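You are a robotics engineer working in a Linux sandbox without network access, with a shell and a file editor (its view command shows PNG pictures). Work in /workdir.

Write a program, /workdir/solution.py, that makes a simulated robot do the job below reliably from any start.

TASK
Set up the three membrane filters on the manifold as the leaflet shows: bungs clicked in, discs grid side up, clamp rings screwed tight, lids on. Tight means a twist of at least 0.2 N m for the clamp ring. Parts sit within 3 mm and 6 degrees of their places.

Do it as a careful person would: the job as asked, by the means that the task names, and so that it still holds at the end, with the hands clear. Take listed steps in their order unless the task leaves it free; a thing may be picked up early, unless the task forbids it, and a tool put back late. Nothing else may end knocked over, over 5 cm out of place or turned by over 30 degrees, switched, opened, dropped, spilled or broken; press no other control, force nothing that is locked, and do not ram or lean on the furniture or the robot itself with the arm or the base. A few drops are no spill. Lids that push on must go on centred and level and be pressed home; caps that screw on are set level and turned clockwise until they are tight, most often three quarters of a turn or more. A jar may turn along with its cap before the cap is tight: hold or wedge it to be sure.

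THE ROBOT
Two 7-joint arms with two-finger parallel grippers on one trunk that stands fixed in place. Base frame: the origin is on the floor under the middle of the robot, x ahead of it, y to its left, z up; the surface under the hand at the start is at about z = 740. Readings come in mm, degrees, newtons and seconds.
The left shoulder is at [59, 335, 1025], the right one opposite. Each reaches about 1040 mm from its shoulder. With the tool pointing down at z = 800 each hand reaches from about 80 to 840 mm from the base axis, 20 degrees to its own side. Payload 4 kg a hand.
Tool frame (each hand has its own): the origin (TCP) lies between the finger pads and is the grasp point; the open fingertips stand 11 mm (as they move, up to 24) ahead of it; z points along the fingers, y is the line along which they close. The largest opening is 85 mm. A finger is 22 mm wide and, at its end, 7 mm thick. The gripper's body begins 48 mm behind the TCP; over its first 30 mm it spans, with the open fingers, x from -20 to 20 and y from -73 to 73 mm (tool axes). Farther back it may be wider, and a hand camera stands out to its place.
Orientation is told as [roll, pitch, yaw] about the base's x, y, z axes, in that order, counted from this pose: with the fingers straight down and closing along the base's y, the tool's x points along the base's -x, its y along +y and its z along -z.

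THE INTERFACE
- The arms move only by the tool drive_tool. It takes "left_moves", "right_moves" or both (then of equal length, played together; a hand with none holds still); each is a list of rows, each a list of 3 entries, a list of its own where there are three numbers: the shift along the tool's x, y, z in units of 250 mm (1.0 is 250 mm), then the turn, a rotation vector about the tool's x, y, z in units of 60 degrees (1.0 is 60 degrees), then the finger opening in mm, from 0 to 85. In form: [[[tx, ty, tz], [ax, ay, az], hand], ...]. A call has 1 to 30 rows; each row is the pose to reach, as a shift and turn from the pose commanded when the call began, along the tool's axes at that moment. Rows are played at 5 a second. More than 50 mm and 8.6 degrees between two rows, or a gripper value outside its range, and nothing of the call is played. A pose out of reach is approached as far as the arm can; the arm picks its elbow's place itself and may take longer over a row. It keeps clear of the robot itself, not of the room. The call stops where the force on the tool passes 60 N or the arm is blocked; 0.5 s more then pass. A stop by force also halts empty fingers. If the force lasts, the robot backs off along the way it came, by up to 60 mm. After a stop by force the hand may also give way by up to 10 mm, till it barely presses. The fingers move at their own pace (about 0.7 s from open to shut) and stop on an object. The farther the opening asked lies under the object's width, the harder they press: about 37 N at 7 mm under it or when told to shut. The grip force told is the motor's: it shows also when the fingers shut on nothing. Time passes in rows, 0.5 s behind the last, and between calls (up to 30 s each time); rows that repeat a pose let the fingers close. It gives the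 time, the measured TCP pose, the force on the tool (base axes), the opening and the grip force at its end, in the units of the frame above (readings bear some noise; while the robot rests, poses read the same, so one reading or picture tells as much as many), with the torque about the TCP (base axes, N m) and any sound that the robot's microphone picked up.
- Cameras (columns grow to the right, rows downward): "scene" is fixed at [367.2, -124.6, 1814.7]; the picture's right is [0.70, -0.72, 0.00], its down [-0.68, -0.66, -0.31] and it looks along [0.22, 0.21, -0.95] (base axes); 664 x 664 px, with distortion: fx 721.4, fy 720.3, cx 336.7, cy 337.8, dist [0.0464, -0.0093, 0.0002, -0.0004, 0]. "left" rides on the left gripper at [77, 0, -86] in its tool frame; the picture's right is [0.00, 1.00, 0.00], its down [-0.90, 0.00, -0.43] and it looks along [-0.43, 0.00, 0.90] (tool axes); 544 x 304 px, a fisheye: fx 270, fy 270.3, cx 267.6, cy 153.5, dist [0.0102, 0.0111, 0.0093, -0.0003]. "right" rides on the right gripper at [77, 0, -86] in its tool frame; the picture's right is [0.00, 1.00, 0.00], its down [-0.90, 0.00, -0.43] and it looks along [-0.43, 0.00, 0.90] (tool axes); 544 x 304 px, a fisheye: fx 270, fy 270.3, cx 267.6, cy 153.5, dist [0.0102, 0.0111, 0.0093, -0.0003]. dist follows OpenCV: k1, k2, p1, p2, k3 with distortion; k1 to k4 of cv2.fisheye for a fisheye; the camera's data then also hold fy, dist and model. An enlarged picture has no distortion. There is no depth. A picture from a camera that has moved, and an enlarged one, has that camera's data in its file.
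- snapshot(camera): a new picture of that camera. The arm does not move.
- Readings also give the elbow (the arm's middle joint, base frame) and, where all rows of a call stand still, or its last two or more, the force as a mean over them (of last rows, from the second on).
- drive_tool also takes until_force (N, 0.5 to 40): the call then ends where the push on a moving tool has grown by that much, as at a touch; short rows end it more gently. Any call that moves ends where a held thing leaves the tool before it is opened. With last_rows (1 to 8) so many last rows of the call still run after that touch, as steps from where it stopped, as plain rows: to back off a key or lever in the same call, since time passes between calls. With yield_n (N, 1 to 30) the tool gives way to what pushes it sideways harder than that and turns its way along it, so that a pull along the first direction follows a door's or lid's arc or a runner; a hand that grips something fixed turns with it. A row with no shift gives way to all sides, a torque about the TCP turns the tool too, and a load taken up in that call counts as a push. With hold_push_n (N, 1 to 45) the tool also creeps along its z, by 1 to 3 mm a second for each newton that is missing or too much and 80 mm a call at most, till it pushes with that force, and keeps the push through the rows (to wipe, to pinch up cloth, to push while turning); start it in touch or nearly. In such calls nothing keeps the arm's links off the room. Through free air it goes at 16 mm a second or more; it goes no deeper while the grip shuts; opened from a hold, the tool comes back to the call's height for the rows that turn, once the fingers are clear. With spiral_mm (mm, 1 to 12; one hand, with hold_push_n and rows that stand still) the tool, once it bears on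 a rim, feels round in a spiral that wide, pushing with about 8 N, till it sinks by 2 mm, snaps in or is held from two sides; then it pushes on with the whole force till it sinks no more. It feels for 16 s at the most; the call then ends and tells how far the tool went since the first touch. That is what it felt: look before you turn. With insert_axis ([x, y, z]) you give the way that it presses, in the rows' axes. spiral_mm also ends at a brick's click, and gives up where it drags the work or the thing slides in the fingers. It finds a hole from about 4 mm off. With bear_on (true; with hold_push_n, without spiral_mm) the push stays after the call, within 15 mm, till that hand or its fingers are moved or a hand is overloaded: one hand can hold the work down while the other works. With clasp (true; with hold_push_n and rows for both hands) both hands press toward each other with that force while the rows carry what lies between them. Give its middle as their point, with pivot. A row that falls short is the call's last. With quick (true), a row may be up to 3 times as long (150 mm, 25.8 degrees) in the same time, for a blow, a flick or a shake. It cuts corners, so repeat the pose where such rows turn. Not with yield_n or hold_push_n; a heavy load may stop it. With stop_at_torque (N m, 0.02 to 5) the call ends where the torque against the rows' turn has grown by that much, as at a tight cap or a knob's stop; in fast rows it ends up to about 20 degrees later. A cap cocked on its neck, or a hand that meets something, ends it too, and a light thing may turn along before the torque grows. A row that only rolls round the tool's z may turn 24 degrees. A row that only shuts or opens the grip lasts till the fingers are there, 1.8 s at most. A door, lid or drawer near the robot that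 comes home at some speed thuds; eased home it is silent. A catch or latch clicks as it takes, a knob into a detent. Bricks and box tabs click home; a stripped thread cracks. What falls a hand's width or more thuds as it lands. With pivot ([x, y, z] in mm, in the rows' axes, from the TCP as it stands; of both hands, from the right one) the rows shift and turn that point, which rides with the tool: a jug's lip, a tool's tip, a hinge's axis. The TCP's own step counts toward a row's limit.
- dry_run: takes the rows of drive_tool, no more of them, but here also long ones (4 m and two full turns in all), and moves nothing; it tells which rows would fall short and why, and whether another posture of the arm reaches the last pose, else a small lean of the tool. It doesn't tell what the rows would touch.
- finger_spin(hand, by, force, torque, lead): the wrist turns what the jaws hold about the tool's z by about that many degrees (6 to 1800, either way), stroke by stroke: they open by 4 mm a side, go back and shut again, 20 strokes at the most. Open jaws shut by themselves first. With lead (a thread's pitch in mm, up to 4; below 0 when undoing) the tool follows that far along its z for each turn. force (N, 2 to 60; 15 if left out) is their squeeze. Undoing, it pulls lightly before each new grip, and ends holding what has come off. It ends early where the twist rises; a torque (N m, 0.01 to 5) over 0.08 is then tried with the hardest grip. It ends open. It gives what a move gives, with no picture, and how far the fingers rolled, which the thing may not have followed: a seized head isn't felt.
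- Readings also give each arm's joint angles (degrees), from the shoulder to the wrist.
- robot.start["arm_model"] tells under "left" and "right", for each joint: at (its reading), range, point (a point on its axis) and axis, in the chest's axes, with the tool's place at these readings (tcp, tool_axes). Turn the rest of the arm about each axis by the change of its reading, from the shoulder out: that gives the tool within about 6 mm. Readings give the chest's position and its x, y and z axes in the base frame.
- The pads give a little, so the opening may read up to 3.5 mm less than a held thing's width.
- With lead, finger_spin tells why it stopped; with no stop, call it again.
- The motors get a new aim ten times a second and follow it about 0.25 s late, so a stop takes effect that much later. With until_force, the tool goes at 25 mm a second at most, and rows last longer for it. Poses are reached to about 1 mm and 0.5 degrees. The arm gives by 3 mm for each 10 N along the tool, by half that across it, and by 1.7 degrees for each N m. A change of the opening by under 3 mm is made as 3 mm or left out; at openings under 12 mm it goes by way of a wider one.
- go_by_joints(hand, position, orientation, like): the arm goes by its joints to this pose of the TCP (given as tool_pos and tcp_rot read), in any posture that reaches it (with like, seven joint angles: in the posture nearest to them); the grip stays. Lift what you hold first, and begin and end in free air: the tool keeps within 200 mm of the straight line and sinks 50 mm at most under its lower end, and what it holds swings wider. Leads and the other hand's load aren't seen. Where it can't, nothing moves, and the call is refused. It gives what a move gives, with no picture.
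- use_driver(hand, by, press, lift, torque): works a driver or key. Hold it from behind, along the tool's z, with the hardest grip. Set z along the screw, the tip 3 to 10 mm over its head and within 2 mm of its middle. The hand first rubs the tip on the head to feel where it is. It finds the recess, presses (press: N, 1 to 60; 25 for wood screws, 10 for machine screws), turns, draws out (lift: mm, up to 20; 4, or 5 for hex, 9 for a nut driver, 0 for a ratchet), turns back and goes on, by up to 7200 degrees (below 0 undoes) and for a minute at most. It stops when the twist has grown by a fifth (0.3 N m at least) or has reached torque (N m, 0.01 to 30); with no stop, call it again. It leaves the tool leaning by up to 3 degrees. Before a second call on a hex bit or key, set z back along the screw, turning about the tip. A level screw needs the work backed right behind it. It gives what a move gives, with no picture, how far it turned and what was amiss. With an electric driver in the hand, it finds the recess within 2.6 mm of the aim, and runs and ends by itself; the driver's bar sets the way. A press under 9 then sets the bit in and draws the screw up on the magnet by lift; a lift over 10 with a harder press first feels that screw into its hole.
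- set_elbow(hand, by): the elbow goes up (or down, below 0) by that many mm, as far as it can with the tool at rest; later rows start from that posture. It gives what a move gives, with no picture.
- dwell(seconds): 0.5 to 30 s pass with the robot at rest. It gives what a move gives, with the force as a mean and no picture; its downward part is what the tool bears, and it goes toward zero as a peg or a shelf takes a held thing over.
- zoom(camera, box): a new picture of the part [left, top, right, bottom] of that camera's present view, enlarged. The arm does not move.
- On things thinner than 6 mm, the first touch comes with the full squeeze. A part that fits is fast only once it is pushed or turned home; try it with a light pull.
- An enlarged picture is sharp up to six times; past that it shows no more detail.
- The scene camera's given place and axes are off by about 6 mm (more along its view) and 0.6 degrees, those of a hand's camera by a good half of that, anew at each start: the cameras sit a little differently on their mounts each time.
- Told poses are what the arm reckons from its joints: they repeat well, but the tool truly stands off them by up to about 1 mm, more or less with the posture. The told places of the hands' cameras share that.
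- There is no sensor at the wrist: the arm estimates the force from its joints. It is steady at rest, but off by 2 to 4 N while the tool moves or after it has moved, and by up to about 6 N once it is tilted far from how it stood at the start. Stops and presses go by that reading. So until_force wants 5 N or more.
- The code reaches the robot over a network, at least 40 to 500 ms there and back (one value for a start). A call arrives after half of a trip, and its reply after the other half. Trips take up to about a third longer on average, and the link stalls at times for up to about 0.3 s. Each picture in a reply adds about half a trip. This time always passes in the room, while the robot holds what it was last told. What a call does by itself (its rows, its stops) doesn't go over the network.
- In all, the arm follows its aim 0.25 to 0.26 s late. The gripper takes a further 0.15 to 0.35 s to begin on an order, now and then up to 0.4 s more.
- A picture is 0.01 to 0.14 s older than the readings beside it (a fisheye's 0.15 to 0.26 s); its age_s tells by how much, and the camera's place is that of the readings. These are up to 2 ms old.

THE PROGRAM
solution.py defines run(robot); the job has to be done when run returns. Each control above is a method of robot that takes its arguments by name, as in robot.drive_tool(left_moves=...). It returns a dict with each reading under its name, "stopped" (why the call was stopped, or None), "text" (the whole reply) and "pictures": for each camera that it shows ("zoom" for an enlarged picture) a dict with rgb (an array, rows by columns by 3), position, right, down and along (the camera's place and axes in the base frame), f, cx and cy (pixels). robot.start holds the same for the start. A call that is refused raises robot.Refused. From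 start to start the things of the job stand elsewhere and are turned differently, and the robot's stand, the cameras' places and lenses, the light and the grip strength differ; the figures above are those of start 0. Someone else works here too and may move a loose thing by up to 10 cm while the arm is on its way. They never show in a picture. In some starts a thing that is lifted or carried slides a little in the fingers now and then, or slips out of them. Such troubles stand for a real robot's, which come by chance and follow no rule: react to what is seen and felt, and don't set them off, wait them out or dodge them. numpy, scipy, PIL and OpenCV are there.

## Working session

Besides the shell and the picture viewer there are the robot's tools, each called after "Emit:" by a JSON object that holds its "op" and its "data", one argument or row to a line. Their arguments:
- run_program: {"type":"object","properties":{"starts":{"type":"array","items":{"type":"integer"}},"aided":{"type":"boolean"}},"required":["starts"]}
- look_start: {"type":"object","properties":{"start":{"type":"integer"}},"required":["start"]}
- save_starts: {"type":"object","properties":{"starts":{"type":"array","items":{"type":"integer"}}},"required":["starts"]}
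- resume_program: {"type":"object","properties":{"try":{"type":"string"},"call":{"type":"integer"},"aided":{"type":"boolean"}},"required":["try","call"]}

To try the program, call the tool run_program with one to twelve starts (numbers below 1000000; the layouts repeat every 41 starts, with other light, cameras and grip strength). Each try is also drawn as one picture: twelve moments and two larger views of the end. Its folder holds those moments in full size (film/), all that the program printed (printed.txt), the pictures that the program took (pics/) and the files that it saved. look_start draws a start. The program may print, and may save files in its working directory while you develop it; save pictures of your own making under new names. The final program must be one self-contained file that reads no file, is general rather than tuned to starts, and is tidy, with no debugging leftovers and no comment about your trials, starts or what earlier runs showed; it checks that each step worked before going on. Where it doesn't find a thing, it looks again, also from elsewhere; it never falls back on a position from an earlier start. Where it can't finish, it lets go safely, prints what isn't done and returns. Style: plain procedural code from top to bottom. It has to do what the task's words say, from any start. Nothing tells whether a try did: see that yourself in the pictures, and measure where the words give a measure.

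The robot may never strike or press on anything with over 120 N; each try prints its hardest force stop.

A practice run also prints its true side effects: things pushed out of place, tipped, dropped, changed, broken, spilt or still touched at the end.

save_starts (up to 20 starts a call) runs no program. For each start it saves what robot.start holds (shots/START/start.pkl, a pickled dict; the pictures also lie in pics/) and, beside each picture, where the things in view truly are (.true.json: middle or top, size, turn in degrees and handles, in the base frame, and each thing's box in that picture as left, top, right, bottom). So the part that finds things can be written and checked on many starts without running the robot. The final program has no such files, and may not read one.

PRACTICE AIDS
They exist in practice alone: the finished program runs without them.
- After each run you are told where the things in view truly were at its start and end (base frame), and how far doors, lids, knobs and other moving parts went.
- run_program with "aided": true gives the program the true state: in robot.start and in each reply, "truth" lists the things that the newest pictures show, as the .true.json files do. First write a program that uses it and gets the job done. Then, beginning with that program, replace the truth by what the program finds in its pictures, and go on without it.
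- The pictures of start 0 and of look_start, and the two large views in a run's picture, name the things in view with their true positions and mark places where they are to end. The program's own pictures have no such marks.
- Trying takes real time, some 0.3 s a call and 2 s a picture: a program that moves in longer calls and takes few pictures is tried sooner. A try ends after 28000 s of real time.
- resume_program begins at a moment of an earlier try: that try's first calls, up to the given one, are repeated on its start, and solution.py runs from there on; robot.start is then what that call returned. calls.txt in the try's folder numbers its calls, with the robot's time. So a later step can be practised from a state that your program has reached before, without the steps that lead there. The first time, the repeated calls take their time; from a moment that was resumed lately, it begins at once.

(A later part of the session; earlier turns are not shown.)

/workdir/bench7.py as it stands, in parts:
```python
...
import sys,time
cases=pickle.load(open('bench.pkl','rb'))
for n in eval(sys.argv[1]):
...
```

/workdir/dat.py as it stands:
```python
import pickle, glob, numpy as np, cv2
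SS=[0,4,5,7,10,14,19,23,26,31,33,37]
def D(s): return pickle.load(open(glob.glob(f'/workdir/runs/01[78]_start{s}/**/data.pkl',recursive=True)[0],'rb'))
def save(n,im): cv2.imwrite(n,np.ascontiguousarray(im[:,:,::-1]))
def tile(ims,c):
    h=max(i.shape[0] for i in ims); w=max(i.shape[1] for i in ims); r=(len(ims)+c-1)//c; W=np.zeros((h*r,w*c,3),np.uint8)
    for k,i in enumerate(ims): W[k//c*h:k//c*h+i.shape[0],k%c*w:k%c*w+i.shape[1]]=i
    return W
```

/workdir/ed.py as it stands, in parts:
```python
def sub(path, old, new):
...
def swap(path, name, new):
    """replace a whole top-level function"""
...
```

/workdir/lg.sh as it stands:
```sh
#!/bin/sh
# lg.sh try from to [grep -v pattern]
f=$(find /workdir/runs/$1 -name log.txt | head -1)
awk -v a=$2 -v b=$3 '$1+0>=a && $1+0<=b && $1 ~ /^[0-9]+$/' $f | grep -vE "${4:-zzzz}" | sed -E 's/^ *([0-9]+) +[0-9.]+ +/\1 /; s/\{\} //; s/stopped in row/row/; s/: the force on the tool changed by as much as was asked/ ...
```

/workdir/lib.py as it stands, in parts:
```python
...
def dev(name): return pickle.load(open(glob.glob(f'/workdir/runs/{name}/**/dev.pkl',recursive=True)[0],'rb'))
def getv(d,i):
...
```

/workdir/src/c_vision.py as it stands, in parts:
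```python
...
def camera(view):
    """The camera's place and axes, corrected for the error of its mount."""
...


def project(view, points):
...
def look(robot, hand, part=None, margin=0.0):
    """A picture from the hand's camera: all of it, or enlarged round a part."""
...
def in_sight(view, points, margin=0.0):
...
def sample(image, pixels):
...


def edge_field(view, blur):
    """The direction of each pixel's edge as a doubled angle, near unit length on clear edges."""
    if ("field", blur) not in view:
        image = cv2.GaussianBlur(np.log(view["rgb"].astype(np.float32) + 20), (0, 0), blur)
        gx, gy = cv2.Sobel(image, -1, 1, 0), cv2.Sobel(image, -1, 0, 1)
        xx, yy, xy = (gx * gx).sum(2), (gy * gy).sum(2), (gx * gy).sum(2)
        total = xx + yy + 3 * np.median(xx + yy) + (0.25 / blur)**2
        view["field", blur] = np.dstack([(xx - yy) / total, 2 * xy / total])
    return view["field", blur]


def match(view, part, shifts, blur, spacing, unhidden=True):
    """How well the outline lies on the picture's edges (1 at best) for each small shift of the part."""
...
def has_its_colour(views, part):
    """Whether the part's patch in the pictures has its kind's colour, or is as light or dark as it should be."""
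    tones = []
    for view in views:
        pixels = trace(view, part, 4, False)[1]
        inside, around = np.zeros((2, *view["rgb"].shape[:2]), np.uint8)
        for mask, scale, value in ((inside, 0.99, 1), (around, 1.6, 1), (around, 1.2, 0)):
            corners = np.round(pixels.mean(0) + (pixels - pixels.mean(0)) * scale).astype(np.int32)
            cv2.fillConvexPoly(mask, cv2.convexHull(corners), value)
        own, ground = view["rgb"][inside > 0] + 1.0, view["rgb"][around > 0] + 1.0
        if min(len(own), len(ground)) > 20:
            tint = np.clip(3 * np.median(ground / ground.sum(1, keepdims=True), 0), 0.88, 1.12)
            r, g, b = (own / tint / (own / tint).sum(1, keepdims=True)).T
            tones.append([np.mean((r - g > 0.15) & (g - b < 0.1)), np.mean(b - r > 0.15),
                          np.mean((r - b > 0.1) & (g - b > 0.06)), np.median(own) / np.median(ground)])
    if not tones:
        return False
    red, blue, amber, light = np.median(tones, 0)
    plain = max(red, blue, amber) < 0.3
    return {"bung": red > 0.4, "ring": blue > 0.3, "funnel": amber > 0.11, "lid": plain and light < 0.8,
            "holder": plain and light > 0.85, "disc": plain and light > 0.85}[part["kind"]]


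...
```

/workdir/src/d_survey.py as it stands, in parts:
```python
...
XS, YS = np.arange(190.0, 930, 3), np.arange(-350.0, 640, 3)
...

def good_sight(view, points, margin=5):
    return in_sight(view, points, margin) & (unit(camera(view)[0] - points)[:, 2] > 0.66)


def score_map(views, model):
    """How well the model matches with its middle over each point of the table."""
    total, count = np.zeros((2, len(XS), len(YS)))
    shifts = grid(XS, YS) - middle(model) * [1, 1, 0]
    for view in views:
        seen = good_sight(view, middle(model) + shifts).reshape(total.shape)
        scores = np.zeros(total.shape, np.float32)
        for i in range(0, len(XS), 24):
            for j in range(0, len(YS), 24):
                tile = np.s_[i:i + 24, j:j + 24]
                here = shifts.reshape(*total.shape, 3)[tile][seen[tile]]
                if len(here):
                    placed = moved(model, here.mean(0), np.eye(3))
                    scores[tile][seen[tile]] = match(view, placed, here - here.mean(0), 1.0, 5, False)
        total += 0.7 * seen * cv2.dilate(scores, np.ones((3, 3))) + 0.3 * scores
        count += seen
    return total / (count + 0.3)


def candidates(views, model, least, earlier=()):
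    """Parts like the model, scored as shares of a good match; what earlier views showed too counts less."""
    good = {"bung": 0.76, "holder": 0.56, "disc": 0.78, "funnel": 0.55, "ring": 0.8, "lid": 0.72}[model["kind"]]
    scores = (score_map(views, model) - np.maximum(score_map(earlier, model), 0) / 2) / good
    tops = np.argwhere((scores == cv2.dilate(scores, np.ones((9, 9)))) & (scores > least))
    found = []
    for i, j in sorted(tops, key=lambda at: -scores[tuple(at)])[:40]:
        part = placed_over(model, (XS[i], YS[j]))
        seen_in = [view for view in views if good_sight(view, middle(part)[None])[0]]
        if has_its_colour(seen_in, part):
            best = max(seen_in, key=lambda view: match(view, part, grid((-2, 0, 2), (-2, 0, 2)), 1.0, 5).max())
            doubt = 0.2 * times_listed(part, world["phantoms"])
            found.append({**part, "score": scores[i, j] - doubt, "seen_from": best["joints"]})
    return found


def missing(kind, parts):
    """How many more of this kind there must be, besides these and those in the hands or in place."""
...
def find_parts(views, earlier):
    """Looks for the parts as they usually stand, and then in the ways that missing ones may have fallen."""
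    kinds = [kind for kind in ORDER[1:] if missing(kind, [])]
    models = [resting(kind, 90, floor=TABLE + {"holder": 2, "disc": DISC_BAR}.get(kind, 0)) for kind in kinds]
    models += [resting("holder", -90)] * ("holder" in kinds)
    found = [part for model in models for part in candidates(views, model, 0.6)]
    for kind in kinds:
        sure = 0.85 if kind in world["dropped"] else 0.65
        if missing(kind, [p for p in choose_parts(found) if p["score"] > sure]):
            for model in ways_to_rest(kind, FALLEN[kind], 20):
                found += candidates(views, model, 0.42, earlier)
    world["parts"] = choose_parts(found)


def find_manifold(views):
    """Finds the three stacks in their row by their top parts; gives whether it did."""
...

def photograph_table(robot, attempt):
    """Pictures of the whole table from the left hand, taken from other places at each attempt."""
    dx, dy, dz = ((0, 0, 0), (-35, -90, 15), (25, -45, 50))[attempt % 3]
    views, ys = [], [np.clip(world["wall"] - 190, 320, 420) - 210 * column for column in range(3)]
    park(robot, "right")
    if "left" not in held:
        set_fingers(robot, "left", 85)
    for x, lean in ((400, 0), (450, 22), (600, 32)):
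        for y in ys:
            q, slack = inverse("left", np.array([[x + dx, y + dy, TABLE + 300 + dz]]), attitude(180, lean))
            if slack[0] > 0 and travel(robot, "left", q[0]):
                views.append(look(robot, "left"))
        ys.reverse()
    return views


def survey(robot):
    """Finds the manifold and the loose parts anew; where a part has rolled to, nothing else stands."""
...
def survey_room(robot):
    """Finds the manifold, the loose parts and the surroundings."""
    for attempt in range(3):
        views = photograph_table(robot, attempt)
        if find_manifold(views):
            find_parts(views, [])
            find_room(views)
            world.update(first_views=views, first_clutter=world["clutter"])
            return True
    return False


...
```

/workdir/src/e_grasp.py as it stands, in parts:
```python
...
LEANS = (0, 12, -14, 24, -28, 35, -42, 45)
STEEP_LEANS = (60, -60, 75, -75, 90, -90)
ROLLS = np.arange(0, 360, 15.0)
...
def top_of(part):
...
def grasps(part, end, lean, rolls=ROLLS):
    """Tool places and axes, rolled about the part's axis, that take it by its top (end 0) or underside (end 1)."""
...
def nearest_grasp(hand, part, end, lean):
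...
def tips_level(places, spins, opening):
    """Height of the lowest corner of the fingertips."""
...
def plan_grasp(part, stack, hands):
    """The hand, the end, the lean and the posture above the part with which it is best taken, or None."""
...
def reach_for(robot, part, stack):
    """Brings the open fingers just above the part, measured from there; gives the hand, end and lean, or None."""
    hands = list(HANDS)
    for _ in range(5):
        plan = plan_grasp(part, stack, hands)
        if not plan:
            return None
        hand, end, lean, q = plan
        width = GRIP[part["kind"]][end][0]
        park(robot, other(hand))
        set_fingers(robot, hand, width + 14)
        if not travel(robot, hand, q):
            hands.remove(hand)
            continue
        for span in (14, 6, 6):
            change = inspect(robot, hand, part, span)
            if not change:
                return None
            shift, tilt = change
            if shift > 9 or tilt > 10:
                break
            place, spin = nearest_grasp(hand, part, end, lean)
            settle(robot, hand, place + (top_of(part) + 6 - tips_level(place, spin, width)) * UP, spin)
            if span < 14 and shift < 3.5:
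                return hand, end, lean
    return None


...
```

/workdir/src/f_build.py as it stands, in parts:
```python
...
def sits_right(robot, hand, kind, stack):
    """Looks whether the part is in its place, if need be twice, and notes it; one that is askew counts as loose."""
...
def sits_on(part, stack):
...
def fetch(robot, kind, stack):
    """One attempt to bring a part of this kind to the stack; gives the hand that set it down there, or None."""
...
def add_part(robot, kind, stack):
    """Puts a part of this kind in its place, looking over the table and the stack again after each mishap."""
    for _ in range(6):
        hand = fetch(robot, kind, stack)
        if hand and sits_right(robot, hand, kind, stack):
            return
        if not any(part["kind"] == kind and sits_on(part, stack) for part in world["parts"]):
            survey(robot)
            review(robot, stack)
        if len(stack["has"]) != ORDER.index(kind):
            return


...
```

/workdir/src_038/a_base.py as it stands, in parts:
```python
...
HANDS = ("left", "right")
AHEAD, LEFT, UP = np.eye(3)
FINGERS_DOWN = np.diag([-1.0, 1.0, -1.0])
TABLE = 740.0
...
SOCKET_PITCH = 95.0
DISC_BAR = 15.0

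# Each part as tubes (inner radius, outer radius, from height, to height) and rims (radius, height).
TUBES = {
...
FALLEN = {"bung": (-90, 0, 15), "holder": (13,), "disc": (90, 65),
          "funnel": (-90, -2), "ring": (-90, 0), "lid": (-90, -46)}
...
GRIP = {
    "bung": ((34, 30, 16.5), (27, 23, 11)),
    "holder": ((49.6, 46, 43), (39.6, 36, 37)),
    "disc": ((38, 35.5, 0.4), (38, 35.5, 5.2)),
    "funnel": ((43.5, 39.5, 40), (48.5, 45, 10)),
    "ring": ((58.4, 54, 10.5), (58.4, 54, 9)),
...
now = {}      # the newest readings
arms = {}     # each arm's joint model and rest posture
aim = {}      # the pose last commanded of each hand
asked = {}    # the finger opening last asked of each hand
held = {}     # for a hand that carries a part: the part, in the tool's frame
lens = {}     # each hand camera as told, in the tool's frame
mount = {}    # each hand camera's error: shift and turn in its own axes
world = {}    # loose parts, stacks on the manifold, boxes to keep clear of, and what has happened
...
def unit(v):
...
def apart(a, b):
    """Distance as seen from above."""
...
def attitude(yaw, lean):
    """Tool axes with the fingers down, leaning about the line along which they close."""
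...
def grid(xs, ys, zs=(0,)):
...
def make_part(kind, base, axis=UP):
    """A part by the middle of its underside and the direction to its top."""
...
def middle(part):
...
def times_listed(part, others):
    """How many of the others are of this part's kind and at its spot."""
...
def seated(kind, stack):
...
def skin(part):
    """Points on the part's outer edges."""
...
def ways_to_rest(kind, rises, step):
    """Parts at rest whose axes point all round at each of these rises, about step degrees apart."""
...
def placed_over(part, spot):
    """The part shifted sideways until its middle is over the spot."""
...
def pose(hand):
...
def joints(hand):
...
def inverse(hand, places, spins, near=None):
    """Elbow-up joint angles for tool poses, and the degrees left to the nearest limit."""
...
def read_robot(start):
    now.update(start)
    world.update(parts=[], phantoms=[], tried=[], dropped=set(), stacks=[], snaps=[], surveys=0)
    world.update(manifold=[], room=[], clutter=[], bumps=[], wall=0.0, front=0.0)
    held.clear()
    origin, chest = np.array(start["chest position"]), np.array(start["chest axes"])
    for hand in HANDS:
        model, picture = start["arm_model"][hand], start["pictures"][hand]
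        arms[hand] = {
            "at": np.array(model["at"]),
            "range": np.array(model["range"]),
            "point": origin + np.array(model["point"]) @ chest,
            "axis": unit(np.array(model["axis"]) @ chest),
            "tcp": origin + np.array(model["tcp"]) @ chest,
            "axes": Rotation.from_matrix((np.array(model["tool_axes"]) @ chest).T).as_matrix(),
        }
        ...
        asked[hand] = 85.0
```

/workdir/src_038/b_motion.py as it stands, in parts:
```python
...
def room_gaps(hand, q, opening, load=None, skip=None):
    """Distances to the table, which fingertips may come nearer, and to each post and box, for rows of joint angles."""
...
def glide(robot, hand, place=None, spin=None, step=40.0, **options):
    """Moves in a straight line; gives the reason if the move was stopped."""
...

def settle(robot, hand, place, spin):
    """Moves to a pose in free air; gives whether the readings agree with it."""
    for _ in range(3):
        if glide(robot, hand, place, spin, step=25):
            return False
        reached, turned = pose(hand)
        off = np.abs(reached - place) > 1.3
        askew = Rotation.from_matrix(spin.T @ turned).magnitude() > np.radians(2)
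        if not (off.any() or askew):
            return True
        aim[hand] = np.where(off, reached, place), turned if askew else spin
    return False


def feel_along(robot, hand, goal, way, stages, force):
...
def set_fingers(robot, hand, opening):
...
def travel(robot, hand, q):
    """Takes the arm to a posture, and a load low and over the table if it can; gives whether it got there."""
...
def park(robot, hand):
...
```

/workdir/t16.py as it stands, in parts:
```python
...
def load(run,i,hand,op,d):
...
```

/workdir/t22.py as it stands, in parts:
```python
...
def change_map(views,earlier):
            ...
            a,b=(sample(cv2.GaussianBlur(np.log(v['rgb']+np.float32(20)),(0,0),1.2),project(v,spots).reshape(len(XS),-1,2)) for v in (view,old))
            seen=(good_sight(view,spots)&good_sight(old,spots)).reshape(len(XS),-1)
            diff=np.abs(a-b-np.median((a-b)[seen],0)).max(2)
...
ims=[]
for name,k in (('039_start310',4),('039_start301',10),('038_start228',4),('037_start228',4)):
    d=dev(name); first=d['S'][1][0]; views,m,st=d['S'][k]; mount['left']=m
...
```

View /workdir/m1.png

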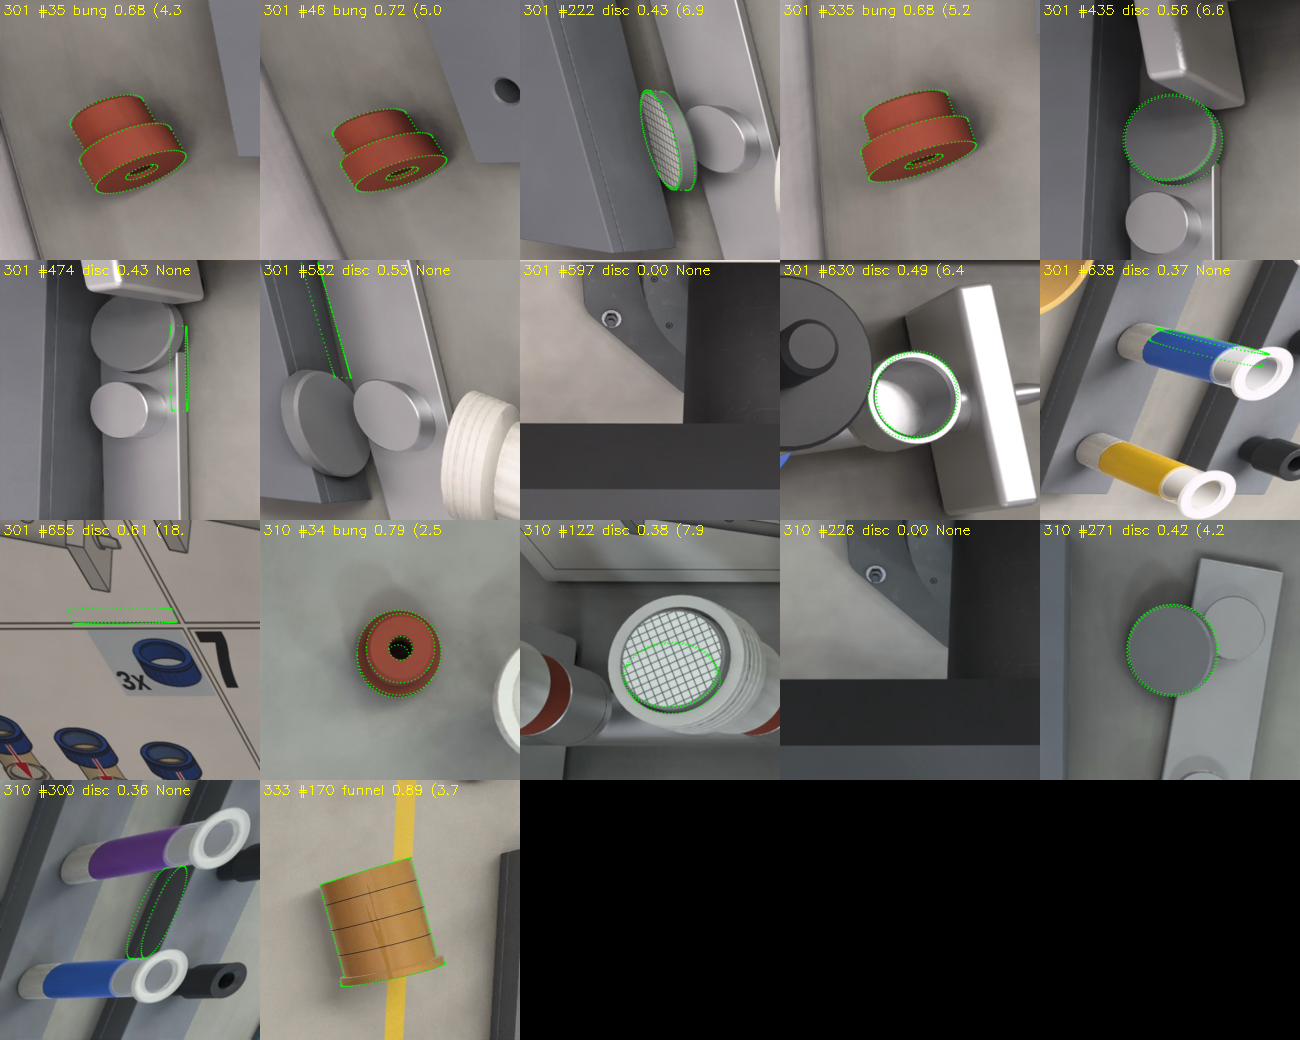

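```bash
cd /workdir; W=165 ./lg.sh 039_start301 231 233 '^[0-9]+ (< travel|> |< step|< hover|< review|< find_man|< survey|< fetch|< measure_stack)' | tail -9; cat > t24.py <<'E'
from lib import *
d=dev('039_start301'); arms.update(d['arms']); world.update(d['world']); lens.update(d['lens'])
v,a,part=getv(d,35); print(part,middle(part))
st=[dict(s,has=['socket','bung'][:2-(i==2)]) for i,s in enumerate(d['world']['stacks'])]
world.update(parts=[part,make_part('holder',[490,457,798],-UP)],stacks=st,bumps=[])
print(world['wall'])
hand='left'
for end,leans in ((0,LEANS),(1,LEANS+STEEP_LEANS)):
  for lean in leans:
    places,spins=grasps(part,end,lean); width=GRIP['bung'][end][0]; tips=tips_level(places,spins,width)
    ok=(tips>TABLE-1)&(spins[:,2,2]<0)
    for i in np.flatnonzero(ok):
        q,sl=inverse(hand,places[[i]],spins[[i]]); g=room_gaps(hand,q,width+14,None,middle(part))[0]
        print(end,lean,ROLLS[i],'tips %.0f'%tips[i],'down %.2f'%spins[i,2,2],'tiltY %.2f'%spins[i,2,1],'slack %.0f'%sl[0],'gap %.0f'%g.min(),g.argmin(),len(g))
print(plan_grasp(part,st[2],HANDS))
E
python3 t24.py
```

```text
232 . g l [335.2,310.5,1234.8] [0.1,0.2,-179.7] F [0.6,0.6,-0.3] op 70.4 0.1 
232 < travel left [4.0 -3.0 0.0 74.6 -0.0 108.4 -4.0] = True
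233 . d r [340.7,-429.1,1120.0] [0.0,-0.1,179.9] F [2.7,0.1,-0.7] op 48.0 0.0 
233 < travel right [78.2 66.7 0.0 37.1 29.3 57.1 -61.4] = False
233 < plan_grasp bung@[379.4 446.2 753.5]^[-57.7 -27.7] sh0.68 stack[657.2 32.9 0.0] (left) = None
233 < reach_for = None
233 < pick_up = None
233 < fetch = None
233 > survey 
{'kind': 'bung', 'base': array([379.36, 446.2 , 753.5 ]), 'axis': array([-0.85, -0.46,  0.26]), 'share': np.float64(0.6845300793647766)} [368.37 440.16 756.93]
499.0
0 0 0.0 tips 747 down -0.26 tiltY 0.00 slack -11 gap -59 1 17
0 0 15.0 tips 742 down -0.26 tiltY 0.25 slack -11 gap -59 1 17
0 0 165.0 tips 742 down -0.26 tiltY 0.25 slack -11 gap -59 1 17
0 0 180.0 tips 747 down -0.26 tiltY 0.00 slack -11 gap -59 1 17
0 0 195.0 tips 742 down -0.26 tiltY -0.25 slack -11 gap -59 1 17
0 0 345.0 tips 742 down -0.26 tiltY -0.25 slack -11 gap -59 1 17
0 12 0.0 tips 752 down -0.06 tiltY 0.00 slack 1 gap -57 1 17
0 12 15.0 tips 746 down -0.06 tiltY 0.25 slack 1 gap -41 1 17
0 12 30.0 tips 741 down -0.08 tiltY 0.48 slack 1 gap -26 1 17
0 12 180.0 tips 744 down -0.46 tiltY 0.00 slack -23 gap -55 1 17
0 12 330.0 tips 741 down -0.08 tiltY -0.48 slack -1 gap -88 1 17
0 12 345.0 tips 746 down -0.06 tiltY -0.25 slack 0 gap -73 1 17
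0 -14 0.0 tips 744 down -0.49 tiltY 0.00 slack -25 gap -53 1 17
0 -14 150.0 tips 742 down -0.05 tiltY 0.48 slack -2 gap -92 1 17
0 -14 165.0 tips 747 down -0.03 tiltY 0.25 slack 2 gap -75 1 17
0 -14 180.0 tips 753 down -0.02 tiltY 0.00 slack 3 gap -78 0 17
0 -14 195.0 tips 747 down -0.03 tiltY -0.25 slack 3 gap -75 0 17
0 -14 210.0 tips 742 down -0.05 tiltY -0.48 slack 3 gap -65 0 17
0 24 180.0 tips 744 down -0.63 tiltY 0.00 slack -99 gap -13 1 17
0 -28 0.0 tips 745 down -0.69 tiltY 0.00 slack -99 gap -3 1 17
0 -28 15.0 tips 740 down -0.67 tiltY 0.25 slack -99 gap -28 12 17
0 -28 345.0 tips 740 down -0.67 tiltY -0.25 slack -25 gap 4 1 17
0 35 165.0 tips 741 down -0.75 tiltY 0.25 slack -20 gap 15 0 17
0 35 180.0 tips 747 down -0.77 tiltY 0.00 slack -29 gap 1 1 17
0 35 195.0 tips 741 down -0.75 tiltY -0.25 slack -99 gap -74 12 17
0 -42 0.0 tips 749 down -0.84 tiltY 0.00 slack -20 gap 26 0 17
0 -42 15.0 tips 743 down -0.82 tiltY 0.25 slack -23 gap -87 12 17
0 -42 345.0 tips 743 down -0.82 tiltY -0.25 slack -14 gap 18 0 17
0 45 150.0 tips 740 down -0.78 tiltY 0.48 slack -5 gap 12 0 17
0 45 165.0 tips 744 down -0.85 tiltY 0.25 slack -11 gap 19 0 17
0 45 180.0 tips 750 down -0.87 tiltY 0.00 slack -17 gap 25 12 17
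0 45 195.0 tips 744 down -0.85 tiltY -0.25 slack -20 gap -71 12 17
0 45 210.0 tips 740 down -0.78 tiltY -0.48 slack -18 gap -181 12 17
1 -42 0.0 tips 740 down -0.45 tiltY 0.00 slack -2 gap -144 12 17
1 45 180.0 tips 740 down -0.50 tiltY 0.00 slack 13 gap -141 12 17
1 60 180.0 tips 741 down -0.70 tiltY 0.00 slack 32 gap -115 12 17
1 -60 0.0 tips 741 down -0.70 tiltY 0.00 slack -2 gap -115 12 17
1 75 180.0 tips 741 down -0.86 tiltY 0.00 slack 50 gap -82 12 17
1 -75 0.0 tips 741 down -0.86 tiltY 0.00 slack -1 gap -82 12 17
1 90 180.0 tips 742 down -0.96 tiltY 0.00 slack 34 gap -44 12 17
1 -90 0.0 tips 742 down -0.96 tiltY 0.00 slack -0 gap -44 12 17
('right', 0, -42, array([ 78.19,  66.73,   0.  ,  37.09,  29.26,  57.13, -61.38]))
```

```bash
cd /workdir; W=175 ./lg.sh 039_start301 1436 1449 '^[0-9]+ (< step|< shows|< hover|< review|< find_man|< survey|< fetch|< measure_stack)' | tail -32; cat >> t24.py <<'E'
for p,r in (([566.0,293.4,789.7],[9.7,29.0,105.0]),([561.6,291.0,779.0],[11.1,29.3,105.0])):
    s=Rotation.from_euler('xyz',r,degrees=True).as_matrix()@FINGERS_DOWN
    q,sl=inverse('left',np.array([p]),s[None]); world['parts']=[]
    print(q.round(),room_gaps('left',q,52).round())
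E
python3 t24.py | tail -2
```

```text
1436 . g l [565.1,298.9,857.8] [6.3,24.5,103.0] F [0.2,-0.2,-2.7] op 52.4 0.1 
1436 < travel left [-11.2 41.6 0.0 88.3 -28.7 59.9 106.5] = True
1437 . d l [564.9,298.6,858.0] [6.3,24.5,103.0] F [0.1,-1.3,-2.6] op 52.4 0.1 
1438 < locate disc@[563.4 294.5 748.9]^[-7.6 9.2]v 14 1 = disc@[563.3 294.2 750.0]^[-7.7 9.1]v sh0.83 #404
1438 < locate disc@[563.4 294.5 748.9]^[-7.6 9.2]v 14 30 ([0.6 -0.8 -0.2],[-0.1 -1.0 -0.1],[-0.8 -0.6 -0.0],[-1.0 0.1 0.1]) = disc@[562.4 294.3 746.4]^[-0.3 11.4]v sh0.76 #405
1438 < shows_grid disc@[563.3 294.2 750.0]^[-7.7 9.1]v sh0.83 = False
1439 . d l [565.1,297.9,786.6] [6.4,24.6,103.0] F [1.6,0.1,-1.0] op 52.4 0.1 
1440 . d l [564.6,298.5,787.1] [6.3,24.5,103.0] F [2.0,-0.2,-1.4] op 52.4 0.0 
1441 < locate disc@[563.3 294.2 750.0]^[-7.7 9.1]v sh0.83 6 1 = disc@[563.2 294.3 749.5]^[-7.7 9.1]v sh0.77 #406
1441 < locate disc@[563.3 294.2 750.0]^[-7.7 9.1]v sh0.83 6 30 ([0.6 -0.7 -0.2],[-0.1 -1.0 -0.1],[-0.8 -0.6 0.0],[-1.0 0.1 0.1]) = disc@[563.4 294.4 750.1]^[-9.9 4.2]v sh0.85 
1441 < shows_grid disc@[563.4 294.4 750.1]^[-9.9 4.2]v sh0.85 = False
1442 . d l [566.4,294.1,791.0] [9.8,28.8,105.7] F [0.6,-0.4,-0.5] op 52.4 0.1 
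1443 . d l [566.0,293.4,789.7] [9.7,29.0,105.0] F [0.9,0.3,-1.3] op 52.4 0.0 STOP row 1 (left hand): the arm was blocked (forearm on something outside); the commanded pose is 
1443 < reach_for = (left,1,35)
1444 . d l [567.2,293.3,779.1] [9.2,29.2,104.0] F [0.3,-0.5,-0.9] op 52.4 0.0 
1445 . d l [567.4,293.4,774.6] [9.2,29.2,104.1] F [0.9,1.1,-1.6] op 52.4 0.1 
1445 < feel_along left [565.6 300.2 770.4] [-0.0 -0.0 -1.0] (4,0) 8 = 4.19
1446 . d l [561.6,291.0,779.0] [11.1,29.3,105.0] F [0.1,-0.4,-1.6] op 52.4 0.1 STOP row 3 (left hand): the arm was blocked; the commanded pose is now the measured one
1446 > reach_for disc@[563.4 294.4 750.1]^[-9.9 4.2]v sh0.85 stack[631.1 221.1 0.0]
1446 < plan_grasp disc@[563.4 294.4 750.1]^[-9.9 4.2]v sh0.85 stack[631.1 221.1 0.0] (left,right) = (left,1,0,[6.0 44.6 0.0 77.1 3.4 68.7 0.6])
1447 . g r [339.6,-430.0,1119.9] [0.2,0.0,-179.9] F [2.1,-1.2,-1.6] op 48.0 0.0 
1447 < travel right [-20.0 -2.3 0.0 95.2 -0.0 87.1 19.9] = True
1448 . d l [560.9,290.8,810.8] [11.3,29.2,105.2] F [1.6,0.6,-0.5] op 52.4 0.1 STOP row 2 (left hand): the arm was blocked; the commanded pose is now the measured one
1448 < travel left [6.0 44.6 0.0 77.1 3.4 68.7 0.6] = False
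1448 < plan_grasp disc@[563.4 294.4 750.1]^[-9.9 4.2]v sh0.85 stack[631.1 221.1 0.0] (right) = None
1448 < reach_for = None
1448 < pick_up = None
1448 < fetch = None
1448 > survey 
1449 . g r [339.9,-429.8,1119.9] [0.2,0.0,-179.8] F [2.2,-1.1,-1.9] op 48.0 0.0 
1449 < travel right [-20.0 -2.3 0.0 95.2 -0.0 87.1 19.9] = True
[[-13.  50.   0.  88. -35.  57. 114.]] [[ 37. 122. 636.  52.  52. 143. 143. 230.   5. 282.  14.  -7. 298. 131. 524. 580.]]
[[-13.  52.   0.  88. -35.  57. 115.]] [[ 26. 123. 637.  52.  52. 142. 137. 225.   4. 276.  12.  -7. 299. 129. 521. 578.]]
```

```bash
cd /workdir; cp -r src src_039; cat ed.py; cat > e1.py <<'E'
from ed import *
swap('d','good_sight','''def good_sight(view, points, margin=5):
    """Whether each point is seen steeply from above, with no finger or stack in the way."""
    seen = in_sight(view, points, margin) & (unit(camera(view)[0] - points)[:, 2] > 0.66)
    if "covered" in view:
        columns, rows = project(view, points[seen]).astype(int).T
        seen[seen.copy()] = view["covered"][rows, columns] == 0
    return seen


def cover_stacks(view):
    """Marks where the stacks are in the picture."""
    view["covered"] = np.zeros(view["rgb"].shape[:2], np.uint8)
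    for stack in world["stacks"]:
        corners = project(view, np.vstack([skin(seated(kind, stack)) for kind in stack["has"]]))
        cv2.fillConvexPoly(view["covered"], cv2.convexHull(corners.astype(np.int32)), 1)


def change_map(views, earlier):
    """How much the table has changed round each point, from pairs of pictures taken at the same place."""
    spots = grid(XS, YS, [TABLE + 6])
    total, count = np.zeros((2, len(XS), len(YS)))
    for pair in product(views, earlier):
        if np.linalg.norm(pair[0]["position"] - pair[1]["position"]) < 6:
            seen = (good_sight(pair[0], spots) & good_sight(pair[1], spots)).reshape(total.shape)
            new, old = (sample(log_image(view, 1.2), project(view, spots).reshape(*total.shape, 2)) for view in pair)
            total += seen * np.abs(new - old - np.median((new - old)[seen], 0)).max(2)
            count += seen
    return cv2.blur(np.where(count > 0, total / np.maximum(count, 1), 0.1), (9, 9))
''')
sub('c','''def edge_field(view, blur):''','''def log_image(view, blur):
    return cv2.GaussianBlur(np.log(view["rgb"].astype(np.float32) + 20), (0, 0), blur)


def edge_field(view, blur):''')
sub('c','''        image = cv2.GaussianBlur(np.log(view["rgb"].astype(np.float32) + 20), (0, 0), blur)
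''','''        image = log_image(view, blur)
''')
E
python3 e1.py; cat > t25.py <<'E'
from lib import *
import sys,time
cases=[c for c in pickle.load(open('bench.pkl','rb')) if (c['k']-1)%3==0]
d=dev('039_start310')
for k in (4,7): cases.append(dict(name='039_310',k=k,S=d['S'][k],ref=d['S'][1],truth=make_part('disc',[646,305,748])))
d=dev('039_start301')
for k in range(2,len(d['S'])):
    if (k-1)%3==0 and k in (4,10): cases.append(dict(name='039_301',k=k,S=d['S'][k],ref=d['S'][1],truth=make_part('bung',[368,440,744]) if k==4 else make_part('disc',[546,325,742])))
print(len(cases))
for c in cases[int(sys.argv[1])::2]:
    T=c['truth']; kind=T['kind']; views,m,st=c['S']; mount['left']=m
    views,first=([dict(v,joints=0) for v in vs] for vs in (views,c['ref'][0]))
    world.update(parts=[],phantoms=[],dropped={kind},stacks=st); held.clear()
    for v in views: cover_stacks(v)
    ch=change_map(views,first)
    for earlier in (first,[]):
        found=[]
        for model in ways_to_rest(kind,FALLEN[kind],20): found+=candidates(views,model,0.28,earlier)
        found.sort(key=lambda p:-p['score']); keep=[]
        for p in found:
            if all(apart(middle(p),middle(q))>25 for q in keep) and all(apart(middle(p),s['place'])>28 for s in st): keep.append(p)
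        def chg(p): return ch[int(round((middle(p)[0]-190)/3)),int(round((middle(p)[1]+350)/3))]
        print(c['name'],c['k'],kind,'half' if earlier else 'none',' '.join(f"{'*' if apart(middle(p),middle(T))<16 else ''}{p['score']:.2f}/{chg(p)*100:.0f}" for p in keep[:16]),flush=True)
E
python3 t25.py 0 > o0 & python3 t25.py 1 > o1; wait; cat o0 o1
```

```text
def sub(path, old, new):
    path='/workdir/src/'+{'a':'a_base','b':'b_motion','c':'c_vision','d':'d_survey','e':'e_grasp','f':'f_build'}[path]+'.py'
    s=open(path).read(); assert s.count(old)==1, (path, s.count(old), old[:70]); open(path,'w').write(s.replace(old,new))
def swap(path, name, new):
    """replace a whole top-level function"""
    import re
    path='/workdir/src/'+{'a':'a_base','b':'b_motion','c':'c_vision','d':'d_survey','e':'e_grasp','f':'f_build'}[path]+'.py'
    s=open(path).read(); m=re.search(r'^def %s\(.*?(?=^\S|\Z)'%name, s[:], re.S|re.M) 
    i=s.index('def %s('%name); m=re.search(r'\n\n\n(?=\S)', s[i:]); j=i+m.start()+1 if m else len(s)
    if new: s=s[:i]+new.strip('\n')+'\n'+s[j:]
    else: s=s[:i]+s[j+2:]
    open(path,'w').write(s)
Still running in the background as job /tmp/bash_jobs.1000/1692b2668aa9 (pid 14220).
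```

```bash
cd /workdir; cat o0 o1 | cut -c1-190
```

```text
15
021_start14 4 disc half *1.06/42 0.40/3 0.39/7 0.35/19 0.33/17 0.31/5 0.30/25 0.28/3
021_start14 4 disc none *1.12/41 0.80/3 0.57/5 0.56/17 0.52/18 0.51/12 0.49/2 0.48/2 0.47/1 0.47/2 0.46/4 0.46/3 0.45/1 0.43/1 0.41/3 0.39/1
023_start4 4 disc half *0.94/41 0.36/10 0.34/20 0.31/6 0.31/38 0.30/3 0.30/15 0.30/13 0.29/14 0.28/9
023_start4 4 disc none *0.94/41 0.57/4 0.53/8 0.52/6 0.51/3 0.50/12 0.49/1 0.48/2 0.48/4 0.48/2 0.47/15 0.47/19 0.46/2 0.44/3 0.44/2 0.42/2
029_start143 4 holder half 0.45/2 0.44/4 0.40/18 0.39/3 0.39/2 0.36/3 0.36/3 0.36/1 0.35/5 0.34/2 0.33/6 0.32/3 0.31/23 0.31/1 0.30/2 0.30/2
029_start143 4 holder none 0.74/2 0.70/2 0.69/3 0.63/2 0.58/5 0.58/1 0.57/4 0.55/3 0.55/4 0.54/2 0.53/2 0.53/3 0.53/2 0.53/2 0.52/2 0.52/4
037_start228 4 disc half 0.48/2 0.46/2 0.46/2 0.45/2 0.40/2 0.40/2
037_start228 4 disc none 0.90/2 0.90/2 0.90/2 0.88/2 0.80/2 0.77/2 0.53/1 0.51/1 0.51/1 0.50/3 0.50/2 0.49/1 0.48/2 0.47/4 0.45/1 0.45/1
037_start231 10 disc half *0.74/18 0.43/2 0.43/3 0.42/3 0.39/2 0.37/3 0.34/6 0.32/1 0.30/14 0.30/3 0.30/3 0.30/3 0.29/4 0.28/23
037_start231 10 disc none 0.88/2 0.84/3 0.83/3 0.79/3 *0.76/18 0.74/2 0.61/1 0.58/3 0.55/3 0.55/3 0.53/4 0.52/13 0.50/3 0.50/1 0.48/1 0.48/1
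037_start238 4 holder half *0.70/30 0.42/6 0.42/16 0.40/1 0.39/1 0.38/4 0.37/1 0.37/1 0.37/11 0.37/1 0.36/3 0.36/2 0.34/1 0.34/2 0.32/3 0.32/2
037_start238 4 holder none 0.81/6 0.80/1 0.79/1 0.75/1 *0.71/30 0.67/3 0.64/1 0.63/2 0.61/2 0.58/1 0.57/3 0.56/2 0.53/1 0.51/4 0.51/3 0.51/3
039_310 7 disc half 0.38/3 *0.38/25 0.33/21 0.30/17 0.30/29 0.29/4 0.29/18
039_310 7 disc none 0.82/4 0.77/3 0.53/1 0.51/23 0.47/5 0.46/2 0.46/6 0.46/3 0.45/1 0.45/1 0.44/22 0.43/9 0.43/1 0.43/2 0.43/6 0.42/5
039_301 10 disc half 0.63/29 0.62/13 0.50/8 0.45/1 0.41/2 0.41/2 0.35/9 0.31/3 0.29/1
039_301 10 disc none 0.89/1 0.86/10 0.86/11 0.82/2 0.81/2 0.63/29 0.52/7 0.52/1 0.51/1 0.48/4 0.47/1 0.46/1 0.45/2 0.44/2 0.43/1 0.42/2
15
021_start19 4 disc half *0.84/35 0.43/3 0.43/3 0.41/3 0.34/4 0.31/16 0.29/16 0.28/5
021_start19 4 disc none *0.87/37 0.86/3 0.85/3 0.82/3 0.49/2 0.48/4 0.48/18 0.47/2 0.47/17 0.46/2 0.46/2 0.45/3 0.43/8 0.43/17 0.42/8 0.42/3
023_start8 4 bung half *0.74/65
023_start8 4 bung none *0.74/65 0.35/5
037_start210 4 disc half *1.06/10 0.35/10 0.35/10 0.32/10 0.32/10 0.31/10 0.31/10 0.30/10 0.30/10
037_start210 4 disc none *1.06/10 0.56/10 0.50/10 0.50/10 0.49/10 0.48/10 0.47/10 0.46/10 0.46/10 0.46/10 0.45/10 0.45/10 0.44/10 0.42/10 0.42/10 0.38/10
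037_start228 7 disc half *0.52/15 0.45/1 0.40/20 0.40/2 0.40/2 0.38/21 0.31/17 0.28/12
037_start228 7 disc none 0.89/1 0.80/2 0.77/2 0.56/21 0.54/21 0.52/2 *0.52/15 0.50/2 0.49/25 0.49/1 0.48/2 0.46/2 0.46/2 0.46/9 0.45/1 0.44/2
037_start231 4 bung half *0.65/47
037_start231 4 bung none *0.71/47
039_310 4 disc half 1.08/41 0.41/18 0.41/2 *0.39/26 0.39/2 0.30/8 0.29/16
039_310 4 disc none 1.09/41 0.81/2 0.78/2 0.56/21 0.52/1 0.47/2 0.47/2 0.47/1 0.46/3 0.45/8 0.45/3 0.44/25 0.43/7 0.43/3 0.43/1 0.43/1
039_301 4 bung half *0.72/41
039_301 4 bung none *0.72/41
```

```bash
cd /workdir; cat > e2.py <<'E'
from ed import *
swap('d','good_sight','''def good_sight(view, points, margin=5):
    """Whether each point is seen steeply from above, with nothing known in the way."""
    seen = in_sight(view, points, margin) & (unit(camera(view)[0] - points)[:, 2] > 0.66)
    if "covered" in view:
        columns, rows = project(view, points[seen]).astype(int).T
        seen[np.flatnonzero(seen)] = view["covered"][rows, columns] == 0
    return seen
''')
swap('d','cover_stacks','''def cover(views, parts):
    """Marks where these parts hide the table in the pictures."""
    for view in views:
        view["covered"] = np.zeros(view["rgb"].shape[:2], np.uint8)
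        for part in parts:
            cv2.fillConvexPoly(view["covered"], cv2.convexHull(project(view, skin(part)).astype(np.int32)), 1)
''')
swap('d','candidates','''def candidates(views, model, least, earlier=()):
    """Parts like the model, scored as shares of a good match; what earlier views showed too counts less."""
    good = {"bung": 0.76, "holder": 0.56, "disc": 0.78, "funnel": 0.55, "ring": 0.8, "lid": 0.72}[model["kind"]]
    scores = score_map(views, model) / good
    if earlier:
        scores -= np.maximum(score_map(earlier, model), 0) / good / 2 + np.interp(world["change"], (0.05, 0.1), (0.2, 0))
    tops = np.argwhere((scores == cv2.dilate(scores, np.ones((9, 9)))) & (scores > least))
    found = []
    for i, j in sorted(tops, key=lambda at: -scores[tuple(at)])[:40]:
        part = placed_over(model, (XS[i], YS[j]))
        seen_in = [view for view in views if good_sight(view, middle(part)[None])[0]]
        if has_its_colour(seen_in, part):
            best = max(seen_in, key=lambda view: match(view, part, grid((-2, 0, 2), (-2, 0, 2)), 1.0, 5).max())
            doubt = 0.2 * times_listed(part, world["phantoms"]) + 0.03 * times_listed(part, world["tried"])
            found.append({**part, "score": scores[i, j] - doubt, "seen_from": best["joints"]})
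    return found
''')
sub('d','candidates(views, model, 0.42, earlier)','candidates(views, model, 0.32 if earlier else 0.42, earlier)')
swap('d','photograph_table','''def lookouts(attempt):
    """Postures from which the left hand sees the whole table, others at each attempt."""
    dx, dy, dz = ((0, 0, 0), (-35, -90, 15), (25, -45, 50))[attempt % 3]
    postures, ys = [], [np.clip(world["wall"] - 190, 320, 420) - 210 * column for column in range(3)]
    for x, lean in ((400, 0), (450, 22), (600, 32)):
        q, slack = inverse("left", grid([x], ys, [TABLE + 300]) + [dx, dy, dz], attitude(180, lean))
        postures += list(q[slack > 0])
        ys.reverse()
    return postures


def photograph_table(robot, postures):
    park(robot, "right")
    if "left" not in held:
        set_fingers(robot, "left", 85)
    return [look(robot, "left") for q in postures if travel(robot, "left", q)]
''')
swap('d','survey','''def survey(robot, attempt=0):
    """Finds the manifold and the loose parts anew; where a part has rolled to, nothing else stands."""
    first, elsewhere = world["first_views"], attempt % 3
    views = photograph_table(robot, lookouts(attempt) if elsewhere else [view["joints"] for view in first])
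    find_manifold(views)
    cover(views, [seated(kind, stack) for stack in world["stacks"] for kind in stack["has"]])
    if not elsewhere:
        world["change"] = change_map(views, first)
    find_parts(views, first)
    centre, _, half = world["first_clutter"][0]
    shift = min([0] + [skin(part)[:, 1].min() - 25 - centre[1] - half[1] for part in world["parts"]])
    world["clutter"] = [(place + shift * LEFT, *rest) for place, *rest in world["first_clutter"]]
''')
sub('d','''        views = photograph_table(robot, attempt)
''','''        views = photograph_table(robot, lookouts(attempt))
''')
sub('d','''            world.update(first_views=views, first_clutter=world["clutter"])
''','''            cover(views, [part for part in world["parts"] if abs(part["axis"][2]) < 0.99])
            world.update(first_views=views, first_clutter=world["clutter"], change=change_map([], []))
''')
sub('a',', snaps=[], surveys=0)',', snaps=[])')
sub('f','''    for _ in range(6):
        hand = fetch(robot, kind, stack)
        if hand and sits_right(robot, hand, kind, stack):
            return
        if not any(part["kind"] == kind and sits_on(part, stack) for part in world["parts"]):
            survey(robot)
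''','''    for attempt in range(7):
        hand = fetch(robot, kind, stack)
        if hand and sits_right(robot, hand, kind, stack):
            return
        if not any(part["kind"] == kind and sits_on(part, stack) for part in world["parts"]):
            survey(robot, attempt)
''')
# the disc's underside is grey
sub('c','"disc": plain and light > 0.85}','"disc": plain and light > 0.65}')
# no pushing on in what should be free air
swap('b','settle','''def settle(robot, hand, place, spin):
    """Moves to a pose in free air; gives whether the readings agree with it."""
    idle = np.array(now[hand + "_wrist_force"])
    for _ in range(3):
        if glide(robot, hand, place, spin, step=25) or np.linalg.norm(now[hand + "_wrist_force"] - idle) > 10:
            return False
        reached, turned = pose(hand)
        off = np.abs(reached - place) > 1.3
        askew = Rotation.from_matrix(spin.T @ turned).magnitude() > np.radians(2)
        if not (off.any() or askew):
            return True
        aim[hand] = np.where(off, reached, place), turned if askew else spin
    return False
''')
sub('e','''            shift, tilt = change
            if shift > 9 or tilt > 10:
                break
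            place, spin = nearest_grasp(hand, part, end, lean)
            settle(robot, hand, place + (top_of(part) + 6 - tips_level(place, spin, width)) * UP, spin)
''','''            shift, tilt = change
            place, spin = nearest_grasp(hand, part, end, lean)
            q = inverse(hand, place[None], spin, joints(hand))[0]
            cramped = room_gaps(hand, q, asked[hand], skip=middle(part))[:, 1:].min() < 3
            if shift > 9 or tilt > (3 if cramped else 10):
                break
            above = max(top_of(part), TABLE + STAND_HEIGHT) + 6
            settle(robot, hand, place + (above - tips_level(place, spin, width)) * UP, spin)
''')
sub('a','DISC_BAR = 15.0\n','DISC_BAR = 15.0\nSTAND_HEIGHT = 27.0\n')
E
python3 e2.py; awk 'length>120 {print FILENAME": "$0}' src/*.py; cat fake.py
```

```text
src/d_survey.py:         scores -= np.maximum(score_map(earlier, model), 0) / good / 2 + np.interp(world["change"], (0.05, 0.1), (0.2, 0))
from lib import *
import time,sys
class Refused(Exception): pass
class Fake:
    Refused=Refused
    def __init__(s): s.t=0; s.legs=0; s.bad=[]
    def setq(s,hand,q):
        P,R,_,_=forward(hand,q[None]); return {hand+'_joint angles':list(q),hand+'_tool_pos':list(P[0]),hand+'_tcp_rot':list(Rotation.from_matrix(R[0]@FINGERS_DOWN).as_euler('xyz',degrees=True))}
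    def drive_tool(s,**k):
        hand='left' if 'left_moves' in k else 'right'; rows=k[hand+'_moves']; p,R=aim[hand]; q=joints(hand); text=''
        for t,a,o in rows:
            q2,sl=inverse(hand,(p+R@np.array(t)*250)[None],R@turn(np.array(a),60),q)
            if sl[0]<-50 or np.abs(q2[0]-q).max()>40: s.bad.append(('jump',hand,sl[0].round(),np.abs(q2[0]-q).max().round()))
            q=q2[0]
        s.t+=0.2*len(rows)+0.7
        W={o_:w for g in GRIP.values() for w,o_,_ in g}; W.update({53:58.4,34:39.6 if 'ring' in world['stacks'][0]['has'] else 37})
        return {**s.setq(hand,q),hand+'_opening':W.get(o,o),hand+'_finger_force':25*(o in W),'text':text,'stopped':None}
    def go_by_joints(s,hand,position,orientation,like):
        s.t+=1.5+np.abs(np.array(like)-joints(hand)).max()/40; s.legs+=1
        return {**s.setq(hand,np.array(like)),'text':'','stopped':None}
import lib
G=lib.__dict__
G['look']=lambda *a,**k:{}
G['camera']=lambda v:(np.array([600,100,2000.]),np.eye(3))
G['locate']=lambda view,part,*a,**k:{**make_part(part['kind'],part['base'],part['axis']),'share':0.8}
G['has_its_colour']=lambda *a:True
G['shows_grid']=lambda v,d:d['axis'][2]>0
G['survey']=lambda r:LOG.append('SURVEY')
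_tw=[0]
def _twist(*a): _tw[0]+=1; return _tw[0]%2
G['twist']=_twist
LOG=[]
def wrap(n,f):
    g=G[n]
    def w(*a,**k):
        t=time.time(); r=g(*a,**k); m=f(a,r,time.time()-t)
        if m: LOG.append(m)
        return r
    G[n]=w
wrap('find_route',lambda a,r,t:(f'NOROUTE{a[2]}:{a[0][0]}{pose(a[0])[0].round()}>{forward(a[0],a[1][None])[0][0].round()}({t:.0f}s)' if not r else f'via{len(r[1])-1}({t:.0f}s)' if len(r[1])>1 else ''))
wrap('plan_grasp',lambda a,r,t:f"{a[0]['kind'][0]}:"+(f"{r[0][0].upper()}{r[2]}{'v' if r[1] else ''}" if r else 'NONE'))
wrap('hand_over',lambda a,r,t:f'HO={int(r)}')
wrap('plan_handover',lambda a,r,t:'' if r else 'NOHOPLAN')
wrap('deliver',lambda a,r,t:'' if r else 'NODELIVER')
wrap('hover',lambda a,r,t:'' if r else 'NOHOVER')
wrap('screw_ring',lambda a,r,t:f'screw={int(r)}')
_ci=G['click_in']
def _click(robot,stack): _ci(robot,stack); return True
G['click_in']=_click
def setup(s):
    d=D(s); read_robot(d['start']); world.update(pickle.load(open(f'/tmp/w{s}.pkl','rb'))); r=Fake()
    for h in HANDS: now.update(r.setq(h,arms[h]['rest'])); aim[h]=pose(h)
    LOG.clear(); return r
if __name__=='__main__':
  for s in map(int,sys.argv[1:]):
    r=setup(s); t0=time.time()
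    build(r)
    for st in world['stacks']: review(r,st)
    withdraw(r)
    print(s,' '.join(LOG),still_to_do(),'legs',r.legs,'t',round(r.t),'cpu',round(time.time()-t0),r.bad,flush=True)
```

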